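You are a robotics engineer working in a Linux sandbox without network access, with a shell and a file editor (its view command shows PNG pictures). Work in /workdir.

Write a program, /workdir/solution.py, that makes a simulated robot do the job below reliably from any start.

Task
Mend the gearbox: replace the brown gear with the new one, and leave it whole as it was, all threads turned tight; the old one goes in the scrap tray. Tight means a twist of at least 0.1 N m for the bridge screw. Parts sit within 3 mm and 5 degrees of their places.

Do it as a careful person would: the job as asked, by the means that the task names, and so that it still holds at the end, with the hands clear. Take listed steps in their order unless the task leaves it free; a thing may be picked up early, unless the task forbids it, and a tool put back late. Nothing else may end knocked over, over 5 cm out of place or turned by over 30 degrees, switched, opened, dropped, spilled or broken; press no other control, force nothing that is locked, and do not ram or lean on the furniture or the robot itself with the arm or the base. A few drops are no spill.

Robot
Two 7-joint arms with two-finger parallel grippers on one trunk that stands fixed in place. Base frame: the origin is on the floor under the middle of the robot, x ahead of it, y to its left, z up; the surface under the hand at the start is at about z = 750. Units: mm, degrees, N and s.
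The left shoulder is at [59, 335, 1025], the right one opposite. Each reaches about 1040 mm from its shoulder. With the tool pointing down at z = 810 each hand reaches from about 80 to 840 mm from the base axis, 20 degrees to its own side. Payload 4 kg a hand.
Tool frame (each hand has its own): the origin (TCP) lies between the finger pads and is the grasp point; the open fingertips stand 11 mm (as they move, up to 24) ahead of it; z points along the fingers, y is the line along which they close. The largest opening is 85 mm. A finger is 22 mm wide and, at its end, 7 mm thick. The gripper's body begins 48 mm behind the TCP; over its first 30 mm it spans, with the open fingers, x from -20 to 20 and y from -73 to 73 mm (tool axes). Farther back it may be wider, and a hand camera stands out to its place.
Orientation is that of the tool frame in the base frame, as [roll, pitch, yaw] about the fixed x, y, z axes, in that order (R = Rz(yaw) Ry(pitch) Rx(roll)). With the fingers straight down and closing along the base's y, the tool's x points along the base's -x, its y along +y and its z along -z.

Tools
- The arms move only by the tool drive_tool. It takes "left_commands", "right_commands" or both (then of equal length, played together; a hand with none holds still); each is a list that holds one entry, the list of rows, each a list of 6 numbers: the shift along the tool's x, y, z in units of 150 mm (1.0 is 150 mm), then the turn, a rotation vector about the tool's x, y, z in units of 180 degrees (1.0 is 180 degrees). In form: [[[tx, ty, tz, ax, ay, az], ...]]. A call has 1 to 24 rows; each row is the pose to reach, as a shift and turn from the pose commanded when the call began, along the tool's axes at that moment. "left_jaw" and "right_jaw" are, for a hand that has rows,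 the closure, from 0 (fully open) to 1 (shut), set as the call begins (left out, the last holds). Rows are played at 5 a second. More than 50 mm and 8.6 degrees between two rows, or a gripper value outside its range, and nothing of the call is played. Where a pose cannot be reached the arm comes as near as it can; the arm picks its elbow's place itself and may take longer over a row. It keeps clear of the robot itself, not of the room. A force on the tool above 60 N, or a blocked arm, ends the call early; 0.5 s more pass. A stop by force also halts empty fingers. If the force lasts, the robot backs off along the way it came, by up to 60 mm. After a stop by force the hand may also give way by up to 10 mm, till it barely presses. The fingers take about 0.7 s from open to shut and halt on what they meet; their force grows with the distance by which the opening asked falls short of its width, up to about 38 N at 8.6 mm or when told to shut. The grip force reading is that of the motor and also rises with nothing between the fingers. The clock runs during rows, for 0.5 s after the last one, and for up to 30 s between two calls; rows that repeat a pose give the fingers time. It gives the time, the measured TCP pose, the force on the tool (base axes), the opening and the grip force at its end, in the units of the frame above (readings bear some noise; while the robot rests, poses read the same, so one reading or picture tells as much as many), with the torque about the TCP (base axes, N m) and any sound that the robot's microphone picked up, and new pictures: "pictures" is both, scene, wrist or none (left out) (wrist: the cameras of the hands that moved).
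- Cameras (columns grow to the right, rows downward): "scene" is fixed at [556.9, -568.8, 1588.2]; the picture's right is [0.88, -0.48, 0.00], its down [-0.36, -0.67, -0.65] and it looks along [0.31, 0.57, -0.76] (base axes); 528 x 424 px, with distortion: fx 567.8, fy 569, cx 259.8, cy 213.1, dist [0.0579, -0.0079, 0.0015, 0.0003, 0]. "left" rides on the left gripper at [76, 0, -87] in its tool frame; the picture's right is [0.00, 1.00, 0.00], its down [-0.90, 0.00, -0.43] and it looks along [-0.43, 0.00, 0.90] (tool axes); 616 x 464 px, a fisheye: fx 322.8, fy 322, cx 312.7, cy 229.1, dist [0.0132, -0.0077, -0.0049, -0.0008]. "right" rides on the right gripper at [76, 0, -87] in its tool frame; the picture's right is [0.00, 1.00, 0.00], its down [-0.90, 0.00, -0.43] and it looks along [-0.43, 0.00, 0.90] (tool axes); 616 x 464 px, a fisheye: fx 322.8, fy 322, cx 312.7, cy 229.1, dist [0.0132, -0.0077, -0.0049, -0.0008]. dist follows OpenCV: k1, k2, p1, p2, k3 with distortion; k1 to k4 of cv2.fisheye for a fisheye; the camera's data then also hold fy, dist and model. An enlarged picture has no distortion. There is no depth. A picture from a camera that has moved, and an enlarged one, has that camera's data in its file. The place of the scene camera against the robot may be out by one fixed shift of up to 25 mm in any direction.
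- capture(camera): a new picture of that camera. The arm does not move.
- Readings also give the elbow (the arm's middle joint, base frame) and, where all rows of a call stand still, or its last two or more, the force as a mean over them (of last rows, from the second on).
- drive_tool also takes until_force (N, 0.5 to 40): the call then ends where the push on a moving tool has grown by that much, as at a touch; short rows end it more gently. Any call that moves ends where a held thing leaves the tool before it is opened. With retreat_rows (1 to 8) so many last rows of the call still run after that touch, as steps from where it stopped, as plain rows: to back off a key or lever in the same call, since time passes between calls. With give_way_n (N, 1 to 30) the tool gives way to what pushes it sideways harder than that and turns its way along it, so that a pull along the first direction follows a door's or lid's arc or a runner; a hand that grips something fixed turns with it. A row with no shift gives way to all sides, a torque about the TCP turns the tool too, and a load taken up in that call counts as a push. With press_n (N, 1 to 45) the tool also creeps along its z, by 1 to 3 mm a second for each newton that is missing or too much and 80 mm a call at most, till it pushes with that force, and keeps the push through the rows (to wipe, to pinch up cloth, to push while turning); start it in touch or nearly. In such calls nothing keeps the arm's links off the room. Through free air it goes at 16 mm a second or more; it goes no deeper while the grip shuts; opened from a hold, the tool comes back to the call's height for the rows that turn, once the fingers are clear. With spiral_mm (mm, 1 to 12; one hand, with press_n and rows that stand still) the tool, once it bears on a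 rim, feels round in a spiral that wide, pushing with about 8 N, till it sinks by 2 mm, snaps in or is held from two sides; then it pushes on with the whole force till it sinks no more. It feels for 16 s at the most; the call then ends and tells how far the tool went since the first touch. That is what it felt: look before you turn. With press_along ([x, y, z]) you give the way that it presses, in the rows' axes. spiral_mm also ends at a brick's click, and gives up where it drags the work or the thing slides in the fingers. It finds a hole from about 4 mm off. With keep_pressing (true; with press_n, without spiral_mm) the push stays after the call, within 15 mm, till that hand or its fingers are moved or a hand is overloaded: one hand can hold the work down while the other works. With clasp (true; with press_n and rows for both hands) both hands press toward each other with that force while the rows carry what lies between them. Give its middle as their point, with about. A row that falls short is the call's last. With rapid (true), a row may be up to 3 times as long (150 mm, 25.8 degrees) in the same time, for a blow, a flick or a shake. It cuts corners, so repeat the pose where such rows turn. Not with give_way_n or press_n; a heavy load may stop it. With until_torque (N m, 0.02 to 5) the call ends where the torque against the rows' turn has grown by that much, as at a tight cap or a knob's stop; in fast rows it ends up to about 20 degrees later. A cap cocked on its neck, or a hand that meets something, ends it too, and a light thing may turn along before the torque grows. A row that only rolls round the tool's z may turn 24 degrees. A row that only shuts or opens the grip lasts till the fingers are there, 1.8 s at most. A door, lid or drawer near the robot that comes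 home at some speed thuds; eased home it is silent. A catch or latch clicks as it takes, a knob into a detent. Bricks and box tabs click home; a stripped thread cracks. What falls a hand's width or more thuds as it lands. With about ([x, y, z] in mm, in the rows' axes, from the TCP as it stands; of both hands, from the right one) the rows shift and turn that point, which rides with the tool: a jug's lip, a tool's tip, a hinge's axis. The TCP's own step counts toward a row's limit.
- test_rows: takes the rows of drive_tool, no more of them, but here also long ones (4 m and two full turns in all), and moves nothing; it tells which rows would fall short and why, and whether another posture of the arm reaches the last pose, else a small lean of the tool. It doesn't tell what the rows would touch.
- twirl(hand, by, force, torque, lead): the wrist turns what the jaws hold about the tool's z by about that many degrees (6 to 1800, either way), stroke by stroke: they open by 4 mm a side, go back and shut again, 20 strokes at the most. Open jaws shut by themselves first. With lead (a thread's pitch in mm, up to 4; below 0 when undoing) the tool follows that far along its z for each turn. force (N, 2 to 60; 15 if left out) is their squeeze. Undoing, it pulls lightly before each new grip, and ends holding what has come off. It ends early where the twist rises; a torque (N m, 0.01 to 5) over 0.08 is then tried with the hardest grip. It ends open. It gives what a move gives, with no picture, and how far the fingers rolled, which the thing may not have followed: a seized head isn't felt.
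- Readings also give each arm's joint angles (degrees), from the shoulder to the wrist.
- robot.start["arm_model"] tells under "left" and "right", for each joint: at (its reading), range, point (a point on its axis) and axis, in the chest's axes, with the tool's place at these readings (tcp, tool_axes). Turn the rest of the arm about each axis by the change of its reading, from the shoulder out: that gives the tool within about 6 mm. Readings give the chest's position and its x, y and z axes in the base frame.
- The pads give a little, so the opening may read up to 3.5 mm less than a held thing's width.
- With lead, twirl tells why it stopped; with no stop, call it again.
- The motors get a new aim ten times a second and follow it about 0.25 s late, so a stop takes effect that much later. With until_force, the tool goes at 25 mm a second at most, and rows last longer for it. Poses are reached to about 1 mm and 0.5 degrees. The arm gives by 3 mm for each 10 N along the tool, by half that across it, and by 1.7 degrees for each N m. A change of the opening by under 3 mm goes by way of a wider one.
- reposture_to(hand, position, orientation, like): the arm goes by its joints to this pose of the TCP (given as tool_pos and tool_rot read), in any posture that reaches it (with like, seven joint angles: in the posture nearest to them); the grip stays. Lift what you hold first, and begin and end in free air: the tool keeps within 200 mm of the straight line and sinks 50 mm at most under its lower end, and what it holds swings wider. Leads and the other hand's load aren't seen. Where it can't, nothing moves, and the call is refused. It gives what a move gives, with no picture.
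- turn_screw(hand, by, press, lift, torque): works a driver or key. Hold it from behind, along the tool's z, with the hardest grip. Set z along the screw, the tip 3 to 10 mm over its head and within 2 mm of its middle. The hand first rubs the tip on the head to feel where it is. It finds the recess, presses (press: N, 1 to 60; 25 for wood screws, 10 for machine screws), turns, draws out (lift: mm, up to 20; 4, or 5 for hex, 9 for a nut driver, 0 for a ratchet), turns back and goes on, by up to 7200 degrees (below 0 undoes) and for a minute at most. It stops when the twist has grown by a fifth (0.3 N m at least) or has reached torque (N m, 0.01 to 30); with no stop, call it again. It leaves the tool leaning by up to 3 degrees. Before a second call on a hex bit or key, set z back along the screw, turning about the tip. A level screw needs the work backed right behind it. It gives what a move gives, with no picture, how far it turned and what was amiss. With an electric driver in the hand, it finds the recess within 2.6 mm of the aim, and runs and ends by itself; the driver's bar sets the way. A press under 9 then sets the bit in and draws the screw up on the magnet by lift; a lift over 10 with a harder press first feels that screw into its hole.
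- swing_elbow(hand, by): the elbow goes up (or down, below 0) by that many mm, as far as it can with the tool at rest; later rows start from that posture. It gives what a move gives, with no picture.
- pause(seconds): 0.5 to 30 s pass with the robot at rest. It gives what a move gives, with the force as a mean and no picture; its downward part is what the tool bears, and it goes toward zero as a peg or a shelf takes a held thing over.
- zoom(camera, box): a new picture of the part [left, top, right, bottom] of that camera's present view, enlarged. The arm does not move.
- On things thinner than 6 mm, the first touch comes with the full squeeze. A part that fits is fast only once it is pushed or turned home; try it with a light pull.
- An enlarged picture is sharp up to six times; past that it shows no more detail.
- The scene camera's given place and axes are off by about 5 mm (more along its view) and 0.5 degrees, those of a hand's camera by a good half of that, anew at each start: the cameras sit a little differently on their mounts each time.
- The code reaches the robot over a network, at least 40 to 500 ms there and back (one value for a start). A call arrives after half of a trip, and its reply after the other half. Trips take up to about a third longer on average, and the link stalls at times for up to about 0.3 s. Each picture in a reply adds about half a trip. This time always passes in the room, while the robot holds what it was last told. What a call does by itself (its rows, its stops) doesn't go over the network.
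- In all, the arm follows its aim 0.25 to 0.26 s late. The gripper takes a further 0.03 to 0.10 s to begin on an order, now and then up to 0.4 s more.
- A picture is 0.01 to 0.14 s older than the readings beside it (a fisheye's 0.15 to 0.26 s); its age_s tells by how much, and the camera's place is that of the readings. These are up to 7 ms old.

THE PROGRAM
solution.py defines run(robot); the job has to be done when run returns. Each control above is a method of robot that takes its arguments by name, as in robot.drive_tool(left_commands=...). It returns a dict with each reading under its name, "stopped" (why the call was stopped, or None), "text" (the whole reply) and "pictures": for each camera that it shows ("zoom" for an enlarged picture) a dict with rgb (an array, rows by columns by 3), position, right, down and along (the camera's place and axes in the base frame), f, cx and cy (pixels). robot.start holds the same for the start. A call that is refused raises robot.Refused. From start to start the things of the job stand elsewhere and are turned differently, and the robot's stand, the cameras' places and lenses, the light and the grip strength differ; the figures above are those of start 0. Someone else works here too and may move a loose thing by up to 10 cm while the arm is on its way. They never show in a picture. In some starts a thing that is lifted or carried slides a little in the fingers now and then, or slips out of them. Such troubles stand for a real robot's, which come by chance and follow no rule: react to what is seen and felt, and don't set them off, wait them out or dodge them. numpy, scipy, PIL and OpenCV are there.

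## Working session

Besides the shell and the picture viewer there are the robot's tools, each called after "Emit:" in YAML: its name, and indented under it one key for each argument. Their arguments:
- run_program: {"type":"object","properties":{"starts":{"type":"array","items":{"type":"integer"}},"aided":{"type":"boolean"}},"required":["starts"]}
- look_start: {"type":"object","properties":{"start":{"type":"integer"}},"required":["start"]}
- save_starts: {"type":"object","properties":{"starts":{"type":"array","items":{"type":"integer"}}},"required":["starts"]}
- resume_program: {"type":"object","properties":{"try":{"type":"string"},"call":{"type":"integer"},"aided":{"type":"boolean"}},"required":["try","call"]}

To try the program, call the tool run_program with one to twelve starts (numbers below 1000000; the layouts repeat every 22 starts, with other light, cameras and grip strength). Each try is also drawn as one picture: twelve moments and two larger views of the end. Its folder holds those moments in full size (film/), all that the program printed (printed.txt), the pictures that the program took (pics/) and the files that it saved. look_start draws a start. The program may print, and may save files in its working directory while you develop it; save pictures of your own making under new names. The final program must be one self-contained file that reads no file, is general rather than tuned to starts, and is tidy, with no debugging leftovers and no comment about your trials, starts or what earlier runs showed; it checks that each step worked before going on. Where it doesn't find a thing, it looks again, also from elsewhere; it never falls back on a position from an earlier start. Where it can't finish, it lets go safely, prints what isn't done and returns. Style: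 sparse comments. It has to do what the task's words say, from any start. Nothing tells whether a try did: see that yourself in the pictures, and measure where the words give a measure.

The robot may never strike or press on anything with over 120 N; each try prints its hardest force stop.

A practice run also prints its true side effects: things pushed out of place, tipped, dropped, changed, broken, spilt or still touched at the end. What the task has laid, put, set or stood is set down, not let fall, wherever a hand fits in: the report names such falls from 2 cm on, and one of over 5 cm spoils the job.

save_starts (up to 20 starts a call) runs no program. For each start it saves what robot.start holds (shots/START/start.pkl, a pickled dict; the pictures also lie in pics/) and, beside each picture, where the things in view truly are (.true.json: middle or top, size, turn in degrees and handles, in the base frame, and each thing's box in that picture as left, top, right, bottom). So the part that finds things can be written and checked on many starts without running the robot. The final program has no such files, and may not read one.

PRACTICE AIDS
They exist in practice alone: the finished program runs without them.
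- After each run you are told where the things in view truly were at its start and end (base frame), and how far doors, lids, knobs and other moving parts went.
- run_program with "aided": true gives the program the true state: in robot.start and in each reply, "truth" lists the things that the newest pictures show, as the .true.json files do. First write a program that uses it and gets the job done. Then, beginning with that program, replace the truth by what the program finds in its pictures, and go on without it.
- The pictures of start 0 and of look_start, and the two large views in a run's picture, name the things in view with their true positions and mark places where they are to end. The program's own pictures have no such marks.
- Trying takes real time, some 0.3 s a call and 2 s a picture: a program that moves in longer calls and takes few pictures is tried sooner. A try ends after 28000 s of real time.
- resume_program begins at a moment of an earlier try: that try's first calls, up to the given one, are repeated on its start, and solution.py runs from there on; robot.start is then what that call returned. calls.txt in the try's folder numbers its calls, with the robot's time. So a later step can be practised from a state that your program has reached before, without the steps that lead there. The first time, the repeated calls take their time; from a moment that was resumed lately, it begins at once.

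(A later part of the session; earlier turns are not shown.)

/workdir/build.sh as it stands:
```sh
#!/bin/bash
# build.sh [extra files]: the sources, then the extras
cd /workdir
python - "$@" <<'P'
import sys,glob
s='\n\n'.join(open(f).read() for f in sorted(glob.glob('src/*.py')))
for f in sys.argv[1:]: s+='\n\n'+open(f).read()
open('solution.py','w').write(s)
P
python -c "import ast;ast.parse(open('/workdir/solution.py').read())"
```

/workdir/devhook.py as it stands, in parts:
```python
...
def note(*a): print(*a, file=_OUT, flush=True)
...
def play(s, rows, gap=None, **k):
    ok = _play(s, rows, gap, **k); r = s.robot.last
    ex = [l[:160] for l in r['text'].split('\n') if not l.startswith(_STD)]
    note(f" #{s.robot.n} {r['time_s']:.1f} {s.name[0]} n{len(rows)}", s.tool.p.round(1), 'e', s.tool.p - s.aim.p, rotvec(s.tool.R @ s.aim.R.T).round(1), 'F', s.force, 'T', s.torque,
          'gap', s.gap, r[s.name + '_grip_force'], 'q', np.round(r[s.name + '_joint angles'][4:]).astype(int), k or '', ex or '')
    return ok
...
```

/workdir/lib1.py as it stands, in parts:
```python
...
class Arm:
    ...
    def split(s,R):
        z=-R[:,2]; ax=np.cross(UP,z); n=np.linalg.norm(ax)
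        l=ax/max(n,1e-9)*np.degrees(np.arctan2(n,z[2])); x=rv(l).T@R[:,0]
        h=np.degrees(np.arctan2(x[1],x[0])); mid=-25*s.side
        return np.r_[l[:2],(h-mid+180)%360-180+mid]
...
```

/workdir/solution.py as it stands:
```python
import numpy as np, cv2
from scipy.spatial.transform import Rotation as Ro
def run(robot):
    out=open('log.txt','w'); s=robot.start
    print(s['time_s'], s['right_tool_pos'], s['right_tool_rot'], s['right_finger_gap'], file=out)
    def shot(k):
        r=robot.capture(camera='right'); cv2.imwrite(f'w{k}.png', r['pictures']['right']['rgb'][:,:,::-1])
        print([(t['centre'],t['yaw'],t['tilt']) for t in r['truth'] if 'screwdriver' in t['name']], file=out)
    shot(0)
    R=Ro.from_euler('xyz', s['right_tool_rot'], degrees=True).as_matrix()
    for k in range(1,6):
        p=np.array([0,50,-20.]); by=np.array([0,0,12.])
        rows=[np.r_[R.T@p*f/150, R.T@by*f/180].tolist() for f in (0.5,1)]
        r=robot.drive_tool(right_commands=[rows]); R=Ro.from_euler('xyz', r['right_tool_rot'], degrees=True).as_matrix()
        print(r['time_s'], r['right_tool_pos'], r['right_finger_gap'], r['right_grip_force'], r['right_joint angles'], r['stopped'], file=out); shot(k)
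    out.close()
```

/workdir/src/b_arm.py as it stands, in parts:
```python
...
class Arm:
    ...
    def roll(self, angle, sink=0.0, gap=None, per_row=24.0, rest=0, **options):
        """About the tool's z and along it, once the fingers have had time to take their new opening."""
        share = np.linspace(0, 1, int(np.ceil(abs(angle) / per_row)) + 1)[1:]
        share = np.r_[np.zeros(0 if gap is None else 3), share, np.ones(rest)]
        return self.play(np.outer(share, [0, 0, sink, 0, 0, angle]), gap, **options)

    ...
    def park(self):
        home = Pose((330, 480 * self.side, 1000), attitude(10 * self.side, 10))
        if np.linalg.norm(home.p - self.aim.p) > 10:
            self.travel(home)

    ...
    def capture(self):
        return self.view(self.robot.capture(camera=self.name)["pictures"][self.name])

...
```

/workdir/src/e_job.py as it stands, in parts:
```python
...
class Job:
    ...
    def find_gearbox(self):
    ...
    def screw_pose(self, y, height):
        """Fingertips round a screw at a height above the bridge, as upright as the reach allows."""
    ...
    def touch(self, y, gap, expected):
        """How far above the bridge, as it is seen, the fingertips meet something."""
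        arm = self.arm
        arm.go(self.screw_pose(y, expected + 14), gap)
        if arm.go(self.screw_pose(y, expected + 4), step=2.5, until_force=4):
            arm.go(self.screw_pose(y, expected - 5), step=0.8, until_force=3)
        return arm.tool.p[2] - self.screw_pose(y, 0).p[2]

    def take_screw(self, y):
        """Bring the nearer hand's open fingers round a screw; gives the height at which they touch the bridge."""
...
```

```bash
cd /workdir && diff <(cat runs/018_start9/solution.py | sed -n '/^def _exp/,$p') /dev/null | cut -c1-260; grep -h -E "TR|press_n" runs/018_start9/log.txt | cut -c1-300 | head -60
```

```text
1,19d0
< def _exp(job):
<     job.find_gearbox()
<     for y, forces in zip(SCREWS, ((15, 30, 45, 45), (45, 45, 30))):
<         floor = job.take_screw(y); arm = job.arm; r = arm.robot
<         def yaw():
<             rep = r.capture(camera='scene'); note('YAW', [(t['centre'], t['yaw']) for t in rep.get('truth') or [] if 'bridge screw' in t['name']])
<         note('height', job.head_height(y, floor))
<         for f in forces:
<             job.touch(y, 0, floor + 4)
<             arm.play(np.zeros((6, 6)), press_n=f)
<             for k in range(4):
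<                 arm.roll(12, per_row=2, press_n=f, keep_pressing=True)
<             arm.go(job.screw_pose(y, 20)); arm.roll(-48)
<             arm.travel(arm.within_reach(Pose(arm.box.at([-40, y, 80]), attitude(0))), 85)
<             rep = r.capture(camera=arm.name); note('YAW', f, [(t['centre'], t['yaw']) for t in rep.get('truth') or [] if 'bridge screw' in t['name']])
<         arm.go(job.screw_pose(y, 40))
<     arm.park()
< Job.steps = lambda job: [('exp', lambda: _exp(job))]
< Job.recover = lambda job: 1 / 0
 #35 64.8 l n6 [696.4 148.7 876.5] e [0. 0. 0.] [0. 0. 0.] F [-5.1  2.5 15.1] T [0.04 0.12 0.02] gap 0.0 12.3 q [-28  80   5] {'press_n': 15} 
 #36 66.6 l n6 [697.3 148.1 876.6] e [0. 0. 0.] [0. 0. 0.] F [-4.6  0.  15. ] T [0.05 0.1  0.05] gap 0.0 11.6 q [-25  79  16] {'press_n': 15, 'keep_pressing': True} 
 #37 68.4 l n6 [697.7 147.7 876.6] e [0. 0. 0.] [0. 0. 0.] F [-0.2 -0.9 13.1] T [-0.18 -0.35  0.03] gap 0.0 11.9 q [-23  79  27] {'press_n': 15, 'keep_pressing': True} 
 #38 70.2 l n6 [697.7 147.  876.7] e [0. 0. 0.] [0. 0. 0.] F [-2.1 -2.1 16.2] T [0.   0.09 0.02] gap 0.0 12.1 q [-21  79  37] {'press_n': 15, 'keep_pressing': True} 
 #39 72.0 l n6 [697.5 146.7 876.7] e [0. 0. 0.] [0. 0. 0.] F [-1.4 -1.  12.5] T [-0.14 -0.17  0.02] gap 0.0 12.0 q [-19  78  49] {'press_n': 15, 'keep_pressing': True} 
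 #48 82.8 l n6 [697.9 149.5 876.5] e [0. 0. 0.] [0. 0. 0.] F [-6.9  2.  28.6] T [-0.02  0.25  0.05] gap 0.1 12.3 q [-46  85   4] {'press_n': 30} 
 #49 84.6 l n6 [698.2 148.5 876.4] e [0. 0. 0.] [0. 0. 0.] F [-7.3  0.6 29.4] T [0.02 0.26 0.08] gap 0.1 12.0 q [-44  84  15] {'press_n': 30, 'keep_pressing': True} 
 #50 86.4 l n6 [698.7 147.9 876.6] e [0. 0. 0.] [0. 0. 0.] F [-5.8 -0.2 30.7] T [0.03 0.23 0.06] gap 0.1 12.0 q [-42  84  26] {'press_n': 30, 'keep_pressing': True} 
 #51 88.3 l n6 [699.  147.1 876.5] e [0. 0. 0.] [0. 0. 0.] F [-6.2  0.  31.1] T [0.08 0.19 0.08] gap 0.1 11.9 q [-40  84  37] {'press_n': 30, 'keep_pressing': True} 
 #52 90.1 l n6 [699.1 146.6 876.2] e [0. 0. 0.] [0. 0. 0.] F [-6.8 -1.1 29.1] T [0.08 0.23 0.08] gap 0.1 12.3 q [-38  83  48] {'press_n': 30, 'keep_pressing': True} 
 #61 101.3 l n6 [696.3 150.3 876.4] e [0. 0. 0.] [0. 0. 0.] F [-13.6   3.9  42.3] T [0.1  0.38 0.  ] gap 0.2 12.0 q [-45  84   4] {'press_n': 45} 
 #62 103.1 l n6 [696.8 150.  876. ] e [0. 0. 0.] [0. 0. 0.] F [-13.5   3.9  45.5] T [0.09 0.34 0.1 ] gap 0.2 11.8 q [-43  83  15] {'press_n': 45, 'keep_pressing': True} 
 #63 104.9 l n6 [697.9 149.4 876.5] e [0. 0. 0.] [0. 0. 0.] F [-11.6   2.5  43.7] T [0.07 0.37 0.1 ] gap 0.2 12.5 q [-41  83  26] {'press_n': 45, 'keep_pressing': True} 
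 #64 106.7 l n6 [698.  148.9 876.4] e [0. 0. 0.] [0. 0. 0.] F [-12.1   2.5  44.5] T [0.15 0.38 0.11] gap 0.2 12.2 q [-39  82  37] {'press_n': 45, 'keep_pressing': True} 
 #65 108.5 l n6 [698.3 148.4 876.4] e [0. 0. 0.] [0. 0. 0.] F [-10.6   1.9  44.5] T [0.14 0.35 0.09] gap 0.2 11.6 q [-36  82  48] {'press_n': 45, 'keep_pressing': True} 
 #74 119.9 l n6 [696.4 150.3 876.3] e [0. 0. 0.] [0. 0. 0.] F [-15.1   3.1  42.4] T [0.07 0.32 0.02] gap 0.0 12.2 q [-43  84   3] {'press_n': 45} 
 #75 121.7 l n6 [697.2 149.8 876.3] e [0. 0. 0.] [0. 0. 0.] F [-13.7   2.9  45.3] T [0.04 0.35 0.07] gap 0.0 12.1 q [-41  83  14] {'press_n': 45, 'keep_pressing': True} 
 #76 123.6 l n6 [697.8 149.7 876.2] e [0. 0. 0.] [0. 0. 0.] F [-11.3   0.9  44.5] T [0.07 0.35 0.03] gap 0.0 12.1 q [-39  82  25] {'press_n': 45, 'keep_pressing': True} 
 #77 125.4 l n6 [698.2 149.3 876.3] e [0. 0. 0.] [0. 0. 0.] F [-11.6   0.9  45.4] T [0.1  0.36 0.05] gap 0.0 12.1 q [-37  81  36] {'press_n': 45, 'keep_pressing': True} 
 #78 127.2 l n6 [698.6 148.9 876.3] e [0. 0. 0.] [0. 0. 0.] F [-11.4   1.1  46. ] T [0.07 0.36 0.15] gap 0.0 12.6 q [-35  81  47] {'press_n': 45, 'keep_pressing': True} 
 #101 155.9 l n6 [698.1   6.4 876.3] e [0. 0. 0.] [0. 0. 0.] F [-10.5   6.7  39.8] T [ 0.27  0.55 -0.03] gap 0.1 11.6 q [-37  91   1] {'press_n': 45} 
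 #102 157.9 l n6 [698.6   5.  876.3] e [0. 0. 0.] [0. 0. 0.] F [-14.    7.9  46.8] T [0.3  0.53 0.06] gap 0.1 12.0 q [-36  92  12] {'press_n': 45, 'keep_pressing': True} 
 #103 159.7 l n6 [698.8   4.  876.4] e [0. 0. 0.] [0. 0. 0.] F [-11.4   7.4  46. ] T [0.29 0.41 0.09] gap 0.1 12.2 q [-34  91  24] {'press_n': 45, 'keep_pressing': True} 
 #104 161.5 l n6 [698.9   3.2 876.4] e [0. 0. 0.] [0. 0. 0.] F [-10.2   4.8  45.7] T [0.3  0.55 0.1 ] gap 0.1 12.2 q [-33  92  35] {'press_n': 45, 'keep_pressing': True} 
 #105 163.3 l n6 [698.4   2.  876.4] e [0. 0. 0.] [0. 0. 0.] F [-11.1   2.7  43.9] T [0.26 0.2  0.09] gap 0.1 11.8 q [-31  90  48] {'press_n': 45, 'keep_pressing': True} 
 #114 174.9 l n6 [695.3   6.4 876.2] e [0. 0. 0.] [0. 0. 0.] F [-13.5   7.   41. ] T [ 0.18  0.29 -0.01] gap 0.0 12.1 q [-37  90 -19] {'press_n': 45} 
 #115 176.8 l n6 [696.2   5.3 876.2] e [0. 0. 0.] [0. 0. 0.] F [-11.1   6.1  44.5] T [0.23 0.27 0.09] gap 0.0 11.9 q [-35  90  -7] {'press_n': 45, 'keep_pressing': True} 
 #116 178.6 l n6 [696.6   4.3 876.2] e [0. 0. 0.] [0. 0. 0.] F [-10.8   5.1  43.9] T [0.12 0.33 0.07] gap 0.0 12.3 q [-34  90   4] {'press_n': 45, 'keep_pressing': True} 
 #117 180.4 l n6 [696.9   3.6 876.4] e [0. 0. 0.] [0. 0. 0.] F [-11.    4.1  43.8] T [0.21 0.28 0.11] gap 0.0 11.2 q [-32  90  16] {'press_n': 45, 'keep_pressing': True} 
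 #118 182.2 l n6 [696.8   2.7 876.4] e [0. 0. 0.] [0. 0. 0.] F [-9.7  4.8 44.7] T [0.27 0.34 0.06] gap 0.0 11.9 q [-31  89  28] {'press_n': 45, 'keep_pressing': True} 
 #127 194.4 l n6 [695.8   6.7 876.5] e [0. 0. 0.] [0. 0. 0.] F [-7.6  5.1 29.4] T [ 0.13  0.16 -0.01] gap 0.0 12.3 q [-35  91 -19] {'press_n': 30} 
 #128 196.2 l n6 [696.6   5.8 876.3] e [0. 0. 0.] [0. 0. 0.] F [-7.8  4.9 29.8] T [0.14 0.24 0.03] gap 0.0 11.7 q [-33  91  -8] {'press_n': 30, 'keep_pressing': True} 
 #129 198.0 l n6 [697.2   5.5 876.5] e [0. 0. 0.] [0. 0. 0.] F [-6.8  3.9 27.8] T [0.07 0.18 0.05] gap 0.0 12.4 q [-32  92   3] {'press_n': 30, 'keep_pressing': True} 
 #130 199.8 l n6 [697.4   5.  876.3] e [0. 0. 0.] [0. 0. 0.] F [-4.2  3.3 30.7] T [0.13 0.22 0.05] gap 0.0 11.6 q [-30  90  15] {'press_n': 30, 'keep_pressing': True} 
 #131 201.6 l n6 [697.5   4.3 876.5] e [0. 0. 0.] [0. 0. 0.] F [-5.3  2.6 29.6] T [0.1  0.17 0.03] gap 0.0 12.1 q [-29  91  27] {'press_n': 30, 'keep_pressing': True} 
```

```bash
cd /workdir && grep -h -E "YAW" runs/018_start*/log.txt | cut -c1-200; cat > x6.py <<'E'
def _exp(job):
    job.find_gearbox()
    for y in SCREWS:
        floor = job.take_screw(y); arm = job.arm; r = arm.robot
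        def yaw(tag):
            arm.go(job.screw_pose(y, 25)); arm.jaw(60)
            rep = r.capture(camera=arm.name); note('YAW', tag, [(t['centre'][:2], t['yaw']) for t in rep.get('truth') or [] if 'bridge screw' in t['name']])
        yaw('start')
        for torque in (0.12, 0.14, 0.16, 0.18, 0.2, 0.25):
            arm.roll(-30 - arm.side * arm.wrist)
            job.touch(y, 0, floor + 4)
            arm.play(np.zeros((5, 6)), press_n=45, keep_pressing=True)
            if y > 0:
                side = arm.aim.R.T @ (arm.force * [0.15, 0.15, 0])
                arm.play(np.tile(np.r_[side, 0, 0, 0], (3, 1)), press_n=45, keep_pressing=True)
            ok = arm.roll(60, per_row=2.5, press_n=45, until_torque=torque)
            yaw(f'{torque} {"-" if ok else "STOP"}')
        arm.go(job.screw_pose(y, 40))
    arm.park()
Job.steps = lambda job: [('exp', lambda: _exp(job))]
Job.recover = lambda job: 1 / 0
E
./build.sh devhook.py x6.py
```

```text
YAW 15 [([596.0, 0.0, 844.0], -93.0), ([596.0, -144.0, 844.0], -90.0)]
YAW 30 [([596.0, 0.0, 844.0], -99.0), ([596.0, -144.0, 844.0], -90.0)]
YAW 45 [([597.0, 0.0, 844.0], -105.0), ([596.0, -144.0, 844.0], -90.0)]
YAW 45 [([597.0, -1.0, 844.0], -107.0), ([597.0, -145.0, 844.0], -90.0)]
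YAW 45 [([597.0, 0.0, 844.0], -107.0), ([597.0, -144.0, 844.0], -103.0)]
YAW 45 [([597.0, 0.0, 844.0], -107.0), ([597.0, -144.0, 844.0], -106.0)]
YAW 30 [([598.0, 0.0, 844.0], -107.0), ([597.0, -144.0, 844.0], -107.0)]
YAW 15 [([696.0, 150.0, 844.0], -93.0), ([696.0, 6.0, 844.0], -90.0)]
YAW 30 [([697.0, 150.0, 844.0], -99.0), ([696.0, 6.0, 844.0], -90.0)]
YAW 45 [([697.0, 150.0, 844.0], -106.0), ([696.0, 6.0, 844.0], -90.0)]
YAW 45 [([697.0, 150.0, 844.0], -108.0), ([697.0, 6.0, 844.0], -90.0)]
YAW 45 [([697.0, 149.0, 844.0], -108.0), ([697.0, 5.0, 844.0], -102.0)]
YAW 45 [([698.0, 149.0, 844.0], -108.0), ([698.0, 5.0, 844.0], -104.0)]
YAW 30 [([698.0, 149.0, 844.0], -108.0), ([698.0, 5.0, 844.0], -105.0)]
```

Emit:
run_program:
  starts: [9,20,4]
  aided: true

```text
start 9: the program ran to its end; ended at 108 s after 63 calls; force stops 0; side effects: none; picture: runs/023_start9/film.png
truly, at the start (base frame, mm): new gear middle [791.0, -95.0, 770.0], turned 6.0 degrees; blue output gear middle [696.0, 44.0, 832.0], turned 3.0 degrees; red bearing bridge middle [696.0, 78.0, 852.0], turned -90.0 degrees; bridge screw middle [696.0, 150.0, 844.0], turned -90.0 degrees; bridge screw middle [696.0, 6.0, 844.0], turned -90.0 degrees; brown gear middle [696.0, 82.0, 827.0], turned 84.0 degrees; drive scrap top [690.0, 342.0, 762.0], turned -90.0 degrees; scrap tray middle [690.0, 342.0, 770.0], turned -90.0 degrees; yellow cross screwdriver middle [622.0, -110.0, 773.0], turned -90.0 degrees; gearbox frame middle [696.0, 78.0, 803.0], turned -90.0 degrees; repair board middle [670.0, 80.0, 759.0], turned -90.0 degrees; thumb nut middle [850.0, 460.0, 764.0], turned -63.0 degrees; clamp plate middle [850.0, 460.0, 762.0], turned -63.0 degrees
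truly, at the end (base frame, mm): new gear middle [791.0, -95.0, 770.0], turned 5.0 degrees; blue output gear middle [697.0, 49.0, 834.0], turned 2.0 degrees; red bearing bridge middle [697.0, 82.0, 855.0], turned -92.0 degrees; bridge screw middle [699.0, 155.0, 850.0], turned -106.0 degrees; bridge screw middle [695.0, 11.0, 845.0], turned -91.0 degrees; brown gear middle [698.0, 87.0, 830.0], turned 82.0 degrees; drive scrap top [691.0, 342.0, 762.0], turned -90.0 degrees; gearbox frame middle [698.0, 84.0, 806.0], turned -92.0 degrees; repair board middle [671.0, 80.0, 759.0], turned -90.0 degrees; scrap tray middle [691.0, 342.0, 770.0], turned -90.0 degrees; parts scale tare button middle [839.0, -15.0, 769.0], slid to -0.0 (shut 0.0, open 2.0); parts tray middle [875.0, 265.0, 760.0], turned -90.0 degrees; parts scale middle [925.0, 40.0, 759.0], turned -90.0 degrees; yellow cross screwdriver middle [622.0, -110.0, 773.0], turned -90.0 degrees; ball bearing middle [835.0, -100.0, 753.0], turned -90.0 degrees; thumb nut middle [850.0, 460.0, 764.0], turned -63.0 degrees
truly, parts that move: parts scale tare button slides from 0 (shut) to 2 (open) mm: -0 at the start, -0 to -0 on the way, -0 at the end; tight bore of the green idler wheel slides from 0 (shut) to 5 (open) mm: 0 at the start, 0 to 0 on the way, 0 at the end
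Could not exp: stopped in row 1 (left hand): the held thing left the tool; the commanded pose is now the measured one
ERR ZeroDivisionError('division by zero')

start 20: the program ran to its end; ended at 95 s after 54 calls; force stops 0; side effects: drive bridge is still touched; drive screw0 is still touched; picture: runs/023_start20/film.png
truly, at the start (base frame, mm): new gear middle [686.0, -336.0, 773.0], turned 0.0 degrees; blue output gear middle [696.0, -156.0, 832.0], turned 3.0 degrees; red bearing bridge middle [696.0, -122.0, 852.0], turned -90.0 degrees; bridge screw middle [696.0, -50.0, 844.0], turned -90.0 degrees; bridge screw middle [696.0, -194.0, 844.0], turned -90.0 degrees; brown gear middle [696.0, -118.0, 827.0], turned 84.0 degrees; drive scrap top [690.0, 142.0, 762.0], turned -90.0 degrees; yellow cross screwdriver middle [622.0, -310.0, 773.0], turned -90.0 degrees; scrap tray middle [690.0, 142.0, 770.0], turned -90.0 degrees; gearbox frame middle [696.0, -122.0, 803.0], turned -90.0 degrees; repair board middle [670.0, -120.0, 759.0], turned -90.0 degrees
truly, at the end (base frame, mm): new gear middle [686.0, -336.0, 773.0], turned 0.0 degrees; blue output gear middle [697.0, -156.0, 832.0], turned 3.0 degrees; red bearing bridge middle [697.0, -122.0, 852.0], turned -90.0 degrees; bridge screw middle [697.0, -50.0, 844.0], turned -104.0 degrees; bridge screw middle [697.0, -194.0, 844.0], turned -90.0 degrees; brown gear middle [697.0, -118.0, 827.0], turned 83.0 degrees; drive scrap top [691.0, 142.0, 762.0], turned -90.0 degrees; gearbox frame middle [697.0, -122.0, 803.0], turned -90.0 degrees; repair board middle [671.0, -120.0, 759.0], turned -90.0 degrees; scrap tray middle [691.0, 142.0, 770.0], turned -90.0 degrees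; parts scale tare button middle [839.0, -215.0, 769.0], slid to -0.0 (shut 0.0, open 2.0); parts tray middle [875.0, 65.0, 760.0], turned -90.0 degrees; parts scale middle [925.0, -160.0, 759.0], turned -90.0 degrees; yellow cross screwdriver middle [622.0, -310.0, 773.0], turned -90.0 degrees; ball bearing middle [835.0, -300.0, 753.0], turned -90.0 degrees; tight bore of the green idler wheel middle [850.0, -360.0, 758.0], slid to 0.0 (shut 0.0, open 5.0)
truly, parts that move: parts scale tare button slides from 0 (shut) to 2 (open) mm: -0 at the start, -0 to -0 on the way, -0 at the end; tight bore of the green idler wheel slides from 0 (shut) to 5 (open) mm: 0 at the start, 0 to 0 on the way, 0 at the end
Could not exp: stopped in row 5 (right hand): the held thing left the tool; the commanded pose is now the measured one
ERR ZeroDivisionError('division by zero')

start 4: the program ran to its end; ended at 268 s after 156 calls; force stops 0; side effects: none; picture: runs/023_start4/film.png
truly, at the start (base frame, mm): new gear middle [663.0, -268.0, 773.0], turned -57.0 degrees; blue output gear middle [596.0, -106.0, 832.0], turned 3.0 degrees; red bearing bridge middle [596.0, -72.0, 852.0], turned -90.0 degrees; bridge screw middle [596.0, 0.0, 844.0], turned -90.0 degrees; bridge screw middle [596.0, -144.0, 844.0], turned -90.0 degrees; brown gear middle [596.0, -68.0, 827.0], turned 84.0 degrees; drive scrap top [590.0, 192.0, 762.0], turned -90.0 degrees; yellow cross screwdriver middle [522.0, -260.0, 773.0], turned -90.0 degrees; gearbox frame middle [596.0, -72.0, 803.0], turned -90.0 degrees; repair board middle [570.0, -70.0, 759.0], turned -90.0 degrees; scrap tray middle [590.0, 192.0, 770.0], turned -90.0 degrees; ball bearing middle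 [735.0, -250.0, 753.0], turned -90.0 degrees; tight bore of the green idler wheel middle [750.0, -310.0, 758.0], slid to 0.0 (shut 0.0, open 5.0); green idler wheel middle [750.0, -310.0, 756.0], turned -90.0 degrees; parts scale tare button middle [739.0, -165.0, 769.0], slid to -0.0 (shut 0.0, open 2.0)
truly, at the end (base frame, mm): new gear middle [665.0, -268.0, 773.0], turned -57.0 degrees; blue output gear middle [598.0, -105.0, 832.0], turned 3.0 degrees; red bearing bridge middle [598.0, -71.0, 852.0], turned -90.0 degrees; bridge screw middle [598.0, 0.0, 844.0], turned -108.0 degrees; bridge screw middle [598.0, -144.0, 844.0], turned -113.0 degrees; brown gear middle [598.0, -67.0, 827.0], turned 83.0 degrees; drive scrap top [592.0, 192.0, 762.0], turned -90.0 degrees; yellow cross screwdriver middle [524.0, -260.0, 773.0], turned -90.0 degrees
truly, parts that move: tight bore of the green idler wheel slides from 0 (shut) to 5 (open) mm: 0 at the start, 0 to 0 on the way, 0 at the end; parts scale tare button slides from 0 (shut) to 2 (open) mm: -0 at the start, -0 to -0 on the way, -0 at the end
```

```bash
cd /workdir && for s in 9 20 4; do echo == $s; grep -h -E "YAW|press_n" runs/023_start$s/log.txt | sed -e "s/'keep_pressing': True//; s/the commanded pose.*//; s/e \[0. 0. 0.\] \[0. 0. 0.\]//" | cut -c1-250; done | head -90
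```

```text
== 9
YAW start [([696.0, 150.0], -90.0), ([696.0, 6.0], -90.0)]
 #31 59.1 l n5 [696.1 150.  876.3]  F [-10.2   1.9  38.4] T [0.06 0.27 0.  ] gap 0.1 11.7 q [-48  85 -19] {'press_n': 45, } 
 #32 60.3 l n3 [696.3 150.  876.3]  F [-11.3   1.8  44.1] T [0.03 0.3  0.01] gap 0.1 12.5 q [-48  85 -18] {'press_n': 45, } 
 #33 62.0 l n24 [697.9 150.9 876.6]  F [-0.9  1.6  1.8] T [ 0.    0.   -0.03] gap 0.1 12.1 q [-47  84 -12] {'press_n': 45, 'until_torque': 0.12} ['stopped in row 4 (left hand): the torque grew by the amount asked; 
YAW 0.12 STOP [([696.0, 150.0], -97.0), ([696.0, 6.0], -90.0)]
 #41 72.0 l n5 [695.1 149.5 876.3]  F [-13.4   3.5  39.1] T [0.08 0.28 0.02] gap 0.0 12.3 q [-50  86 -28] {'press_n': 45, } 
 #42 73.2 l n3 [695.  149.5 876.3]  F [-11.    2.1  44.1] T [0.08 0.24 0.02] gap 0.0 12.0 q [-50  85 -27] {'press_n': 45, } 
 #43 76.0 l n24 [697.  149.4 877. ]  F [-1.1  0.5  2.6] T [-0.03  0.05 -0.02] gap 0.0 17.0 q [-47  85 -14] {'press_n': 45, 'until_torque': 0.14} ['stopped in row 7 (left hand): the torque grew by the amount asked; 
YAW 0.14 STOP [([697.0, 150.0], -100.0), ([696.0, 6.0], -90.0)]
 #51 85.8 l n5 [694.6 148.4 876.5]  F [-14.4   1.6  39.7] T [0.09 0.29 0.04] gap 0.1 12.1 q [-50  86 -27] {'press_n': 45, } 
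 #52 87.0 l n3 [694.5 148.4 876.5]  F [-10.2   1.9  44. ] T [0.08 0.18 0.01] gap 0.1 11.8 q [-50  85 -27] {'press_n': 45, } 
 #53 96.0 l n24 [696.8 147.8 876.4]  F [-7.1  2.4 44.5] T [0.04 0.16 0.11] gap 0.1 12.4 q [-40  82  29] {'press_n': 45, 'until_torque': 0.16} 
YAW 0.16 - [([696.0, 149.0], -104.0), ([696.0, 5.0], -90.0)]
 #60 104.2 l n5 [695.7 149.3 873.1]  F [-10.3   2.5  42.7] T [-0.07 -0.01  0.13] gap 10.5 22.0 q [-51  88 -26] {'press_n': 45, } 
 #61 105.4 l n3 [695.7 149.3 873.1]  F [-7.4  0.9 46.6] T [-0.06  0.03  0.  ] gap 10.5 21.7 q [-51  88 -26] {'press_n': 45, } 
 #62 106.3 l n24 [696.  149.2 873.3]  F [-1.3  0.6  3.1] T [ 0.06  0.07 -0.03] gap 10.5 21.7 q [-50  87 -26] {'press_n': 45, 'until_torque': 0.18} ['stopped in row 2 (left hand): the torque grew by the amount asked; 
== 20
YAW start [([696.0, -50.0], -90.0), ([696.0, -194.0], -90.0)]
 #25 44.6 r n5 [695.8 -50.1 876.5]  F [-10.2  -6.1  34.9] T [-0.18  0.26  0.02] gap 0.1 11.1 q [29 86 26] {'press_n': 45, } 
 #26 45.8 r n3 [695.9 -50.  876.4]  F [-9.5 -5.4 44.3] T [-0.15  0.24  0.02] gap 0.1 11.2 q [29 85 26] {'press_n': 45, } 
 #27 47.7 r n24 [697.3 -49.7 876.9]  F [ 0.1 -0.5  1.8] T [-0.01  0.07 -0.01] gap 0.1 16.0 q [28 85 19] {'press_n': 45, 'until_torque': 0.12} ['stopped in row 4 (right hand): the torque grew by the amount asked; 
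YAW 0.12 STOP [([696.0, -50.0], -96.0), ([696.0, -194.0], -90.0)]
 #35 58.1 r n5 [695.8 -50.6 876.4]  F [-10.5  -5.4  37.3] T [-0.09  0.24  0.01] gap 0.1 10.9 q [28 87 29] {'press_n': 45, } 
 #36 59.3 r n3 [695.9 -50.5 876.4]  F [-11.8  -4.4  43.8] T [-0.16  0.31  0.05] gap 0.1 11.2 q [28 86 28] {'press_n': 45, } 
 #37 65.4 r n24 [699. -51. 877.]  F [0.5 0.4 1.6] T [ 0.   -0.04  0.  ] gap 0.1 16.8 q [ 20  84 -15] {'press_n': 45, 'until_torque': 0.14} ['stopped in row 20 (right hand): the torque grew by the amount asked; 
YAW 0.14 STOP [([697.0, -50.0], -100.0), ([696.0, -194.0], -90.0)]
 #45 76.2 r n5 [696.1 -50.2 876.3]  F [-10.7  -4.8  34.8] T [-0.08  0.34 -0.04] gap 0.0 10.7 q [27 87 28] {'press_n': 45, } 
 #46 77.4 r n3 [696.2 -50.2 876.3]  F [-10.2  -5.7  42.6] T [-0.14  0.28  0.02] gap 0.0 11.0 q [27 86 27] {'press_n': 45, } 
 #47 85.6 r n24 [699.8 -51.4 876.2]  F [-6.8 -6.1 46. ] T [-0.13  0.33  0.09] gap 0.0 11.0 q [ 18  85 -30] {'press_n': 45, 'until_torque': 0.16} 
YAW 0.16 - [([697.0, -50.0], -103.0), ([696.0, -194.0], -90.0)]
    arm.play(np.zeros((5, 6)), press_n=45, keep_pressing=True)
== 4
YAW start [([596.0, 0.0], -90.0), ([596.0, -144.0], -90.0)]
 #32 58.0 l n5 [597.4  -0.5 876.3]  F [-13.6   7.2  38.3] T [ 0.18  0.4  -0.03] gap 0.0 31.6 q [-14  72 -22] {'press_n': 45, } 
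 #33 59.2 l n3 [597.2  -0.8 876.3]  F [-10.1   6.3  44. ] T [0.12 0.29 0.  ] gap 0.0 30.8 q [-14  71 -22] {'press_n': 45, } 
 #34 60.9 l n24 [598.5  -0.9 877. ]  F [-1.6 -0.3  2. ] T [0.01 0.05 0.01] gap 0.0 31.8 q [-12  71 -16] {'press_n': 45, 'until_torque': 0.12} ['stopped in row 4 (left hand): the torque grew by the amount asked; 
YAW 0.12 STOP [([596.0, 0.0], -96.0), ([596.0, -144.0], -90.0)]
 #42 71.1 l n5 [596.8  -1.2 876.4]  F [-11.6   8.1  40.5] T [0.16 0.33 0.01] gap 0.0 31.0 q [-21  73 -25] {'press_n': 45, } 
 #43 72.3 l n3 [596.8  -1.3 876.4]  F [-9.9  7.1 44. ] T [0.18 0.32 0.02] gap 0.0 30.3 q [-21  72 -24] {'press_n': 45, } 
 #44 75.6 l n24 [598.4  -2.1 877. ]  F [-2.1  1.3  4.1] T [ 0.    0.13 -0.02] gap 0.0 31.4 q [-17  72 -11] {'press_n': 45, 'until_torque': 0.14} ['stopped in row 8 (left hand): the torque grew by the amount asked; 
YAW 0.14 STOP [([597.0, -1.0], -99.0), ([596.0, -145.0], -90.0)]
 #52 85.6 l n5 [596.3  -1.3 876.2]  F [-13.1   7.1  38.7] T [0.18 0.32 0.02] gap 0.0 30.4 q [-28  74 -23] {'press_n': 45, } 
 #53 86.8 l n3 [596.3  -1.4 876.2]  F [-9.6  6.4 43.3] T [ 0.14  0.28 -0.01] gap 0.0 31.2 q [-28  73 -23] {'press_n': 45, } 
 #54 90.7 l n24 [597.7  -2.7 877. ]  F [-1.7  1.   2.1] T [ 0.05  0.05 -0.03] gap 0.0 30.4 q [-24  72  -4] {'press_n': 45, 'until_torque': 0.16} ['stopped in row 9 (left hand): the torque grew by the amount asked; 
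YAW 0.16 STOP [([597.0, -1.0], -101.0), ([596.0, -145.0], -90.0)]
 #62 100.7 l n5 [597.3  -0.1 876.2]  F [-11.3   7.6  39.4] T [ 0.19  0.27 -0.02] gap 0.0 30.7 q [-26  74 -28] {'press_n': 45, } 
 #63 101.8 l n3 [597.3  -0.2 876.2]  F [-11.2   7.3  43.5] T [0.15 0.36 0.  ] gap 0.0 31.3 q [-26  74 -28] {'press_n': 45, } 
 #64 110.8 l n24 [598.3  -4.5 876.4]  F [-6.4  1.  45.4] T [0.22 0.21 0.1 ] gap 0.0 31.5 q [-14  71  26] {'press_n': 45, 'until_torque': 0.18} 
YAW 0.18 - [([597.0, -1.0], -105.0), ([597.0, -145.0], -90.0)]
 #72 122.4 l n5 [590.8   5.1 844.3]  F [-14.5   4.2  23.3] T [ 0.03 -0.01 -0.02] gap 0.0 30.8 q [-47  79 -13] {'press_n': 45, } 
 #73 123.5 l n3 [588.6   4.9 843. ]  F [-20.8   6.6  43.1] T [ 0.15 -0.36 -0.09] gap 0.0 31.3 q [-47  77 -12] {'press_n': 45, } 
 #74 124.5 l n24 [587.4   4.6 842.8]  F [-4.   1.   1.1] T [ 0.01 -0.13 -0.02] gap 0.0 33.0 q [-47  76 -11] {'press_n': 45, 'until_torque': 0.2} ['stopped in row 2 (left hand): the torque grew by the amount asked; 
YAW 0.2 STOP [([597.0, -1.0], -105.0), ([597.0, -145.0], -90.0)]
 #82 134.1 l n5 [596.9   0.7 876.4]  F [-11.7   5.3  40.1] T [0.14 0.29 0.  ] gap 0.0 30.3 q [-54  85 -25] {'press_n': 45, } 
 #83 135.4 l n3 [596.8   0.7 876.4]  F [-9.   4.2 43.6] T [0.09 0.19 0.03] gap 0.0 31.3 q [-54  84 -24] {'press_n': 45, } 
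 #84 143.2 l n24 [597.9  -2.2 876.3]  F [-5.2  0.6 45.7] T [0.13 0.19 0.07] gap 0.0 31.4 q [-44  79  31] {'press_n': 45, 'until_torque': 0.25} 
YAW 0.25 - [([597.0, -1.0], -108.0), ([597.0, -145.0], -90.0)]
YAW start [([597.0, -1.0], -108.0), ([597.0, -145.0], -90.0)]
 #104 169.6 r n5 [ 596.2 -144.3  876.4]  F [-11.9  -6.7  44. ] T [-0.16  0.27 -0.01] gap 0.0 30.7 q [40 70 14] {'press_n': 45, } 
 #105 172.0 r n24 [ 597.7 -143.8  876.7]  F [-1.7 -0.6  3.1] T [-0.01  0.08  0.02] gap 0.0 31.0 q [38 69  6] {'press_n': 45, 'until_torque': 0.12} ['stopped in row 5 (right hand): the torque grew by the amount asked; 
YAW 0.12 STOP [([597.0, -1.0], -108.0), ([597.0, -145.0], -99.0)]
 #113 181.8 r n5 [ 596.5 -145.2  876.3]  F [-9.7 -6.6 42.7] T [-0.13  0.26  0.02] gap 0.0 30.8 q [50 76 21] {'press_n': 45, } 
 #114 190.8 r n24 [ 600.1 -144.5  876.3]  F [-5.8 -4.5 44.1] T [-0.19  0.28  0.04] gap 0.0 30.4 q [ 38  69 -32] {'press_n': 45, 'until_torque': 0.14} 
YAW 0.14 - [([598.0, 0.0], -108.0), ([598.0, -144.0], -104.0)]
 #122 202.1 r n5 [ 597.4 -144.5  876.3]  F [-9.8 -6.1 42.6] T [-0.11  0.33  0.06] gap 0.0 31.2 q [63 85 16] {'press_n': 45, } 
 #123 208.4 r n24 [ 600.2 -144.2  876.2]  F [-5.2 -5.9 43.1] T [-0.21  0.41  0.13] gap 0.0 31.3 q [ 53  78 -39] {'press_n': 45, 'until_torque': 0.16} 
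YAW 0.16 - [([598.0, 0.0], -108.0), ([598.0, -144.0], -107.0)]
 #131 219.8 r n5 [ 596.4 -144.1  876.3]  F [-10.2  -7.3  41.6] T [-0.13  0.29  0.  ] gap 0.4 31.0 q [62 84 24] {'press_n': 45, } 
 #132 222.5 r n24 [ 598.6 -143.4  876.7]  F [-1.7 -0.6  4.3] T [-0.03  0.01 -0.02] gap 0.4 30.4 q [60 82 12] {'press_n': 45, 'until_torque': 0.18} ['stopped in row 7 (right hand): the torque grew by the amount asked; 
YAW 0.18 STOP [([598.0, 0.0], -108.0), ([598.0, -144.0], -108.0)]
 #140 232.1 r n5 [ 596.8 -144.7  876.5]  F [-10.2  -7.7  43.7] T [-0.15  0.28  0.07] gap 0.0 30.7 q [63 85 27] {'press_n': 45, } 
 #141 240.6 r n24 [ 599.5 -143.9  876.5]  F [-5.8 -4.4 43.9] T [-0.14  0.24  0.06] gap 0.0 30.5 q [ 53  77 -27] {'press_n': 45, 'until_torque': 0.2} 
YAW 0.2 - [([598.0, 0.0], -108.0), ([598.0, -144.0], -111.0)]
 #149 251.7 r n5 [ 597.2 -143.9  876.3]  F [-9.2 -5.9 42.1] T [-0.12  0.26  0.04] gap 0.0 30.8 q [63 85 24] {'press_n': 45, } 
 #150 259.8 r n24 [ 600.4 -143.7  876.4]  F [-2.7 -4.5 44.7] T [-0.18  0.12  0.13] gap 0.0 31.2 q [ 53  77 -31] {'press_n': 45, 'until_torque': 0.25} 
YAW 0.25 - [([598.0, 0.0], -108.0), ([598.0, -144.0], -113.0)]
```

```bash
cd /workdir && for f in runs/0{17,19,20,21}_start*/log.txt; do echo $f $(grep -c "^TR" $f); done; python - <<'E'
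import re,glob,numpy as np
rows=[]
for f in sorted(glob.glob('runs/0[12][0179]_start*/log.txt')):
    prev=None
    for l in open(f):
        if not l.startswith('TR sweep'): continue
        ys=[float(x) for x in re.findall(r"' screw', [\d.]+, (-?[\d.]+)",l)]
        T=[float(x) for x in re.search(r'T \[(.*?)\]',l).group(1).split()]
        F=[float(x) for x in re.search(r'F \[(.*?)\]',l).group(1).split()]
        psi=float(re.search(r'psi (\S+)',l).group(1))
        if prev and len(ys)==2==len(prev):
            for a,b in zip(ys,prev):
                if -15<a-b<-2: rows.append((a,T[2],f[5:16],F[0],F[1]))
        prev=ys
for r in sorted(rows,reverse=True): print(r)
E
```

```text
runs/017_start3/log.txt 0
runs/017_start4/log.txt 0
runs/017_start8/log.txt 0
runs/017_start9/log.txt 0
runs/019_start20/log.txt 0
runs/019_start4/log.txt 0
runs/019_start9/log.txt 0
runs/020_start3/log.txt 7
runs/020_start4/log.txt 7
runs/021_start20/log.txt 0
runs/021_start3/log.txt 0
runs/021_start4/log.txt 38
runs/021_start9/log.txt 38
(-96.0, 0.24, '021_start4/', 2.1, 1.6)
(-96.0, 0.14, '021_start9/', -1.6, -0.1)
(-97.0, 0.06, '021_start9/', -1.1, -0.6)
(-101.0, 0.17, '021_start4/', 0.6, 1.5)
(-106.0, 0.23, '021_start4/', -0.3, 3.1)
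(-106.0, 0.21, '021_start9/', -1.3, 0.6)
(-106.0, 0.18, '021_start9/', -3.9, -3.0)
(-111.0, 0.3, '021_start4/', 2.4, 0.1)
(-115.0, 0.25, '021_start9/', -1.6, -1.9)
(-115.0, 0.25, '021_start9/', -2.0, 0.0)
(-116.0, 0.42, '021_start4/', -0.2, 1.9)
(-121.0, 0.48, '021_start4/', 2.2, 0.8)
(-122.0, 0.38, '021_start9/', 0.8, -1.3)
(-124.0, 0.45, '021_start9/', -1.8, 1.2)
(-125.0, 0.43, '021_start4/', 0.7, 1.6)
(-126.0, 0.45, '021_start9/', -0.1, 0.9)
(-128.0, 0.37, '021_start9/', -0.5, -0.3)
(-130.0, 0.53, '021_start4/', 2.5, 1.0)
(-135.0, 0.51, '021_start4/', 0.5, -0.7)
(-140.0, 0.64, '021_start4/', 2.0, 1.6)
(-145.0, 0.53, '021_start4/', 0.7, 0.8)
(-149.0, 0.83, '021_start4/', 1.8, 0.8)
(-154.0, 0.73, '021_start4/', 0.0, 0.7)
(-156.0, 0.86, '021_start4/', 2.6, 1.3)
(-160.0, 0.74, '021_start4/', 1.5, 2.2)
```

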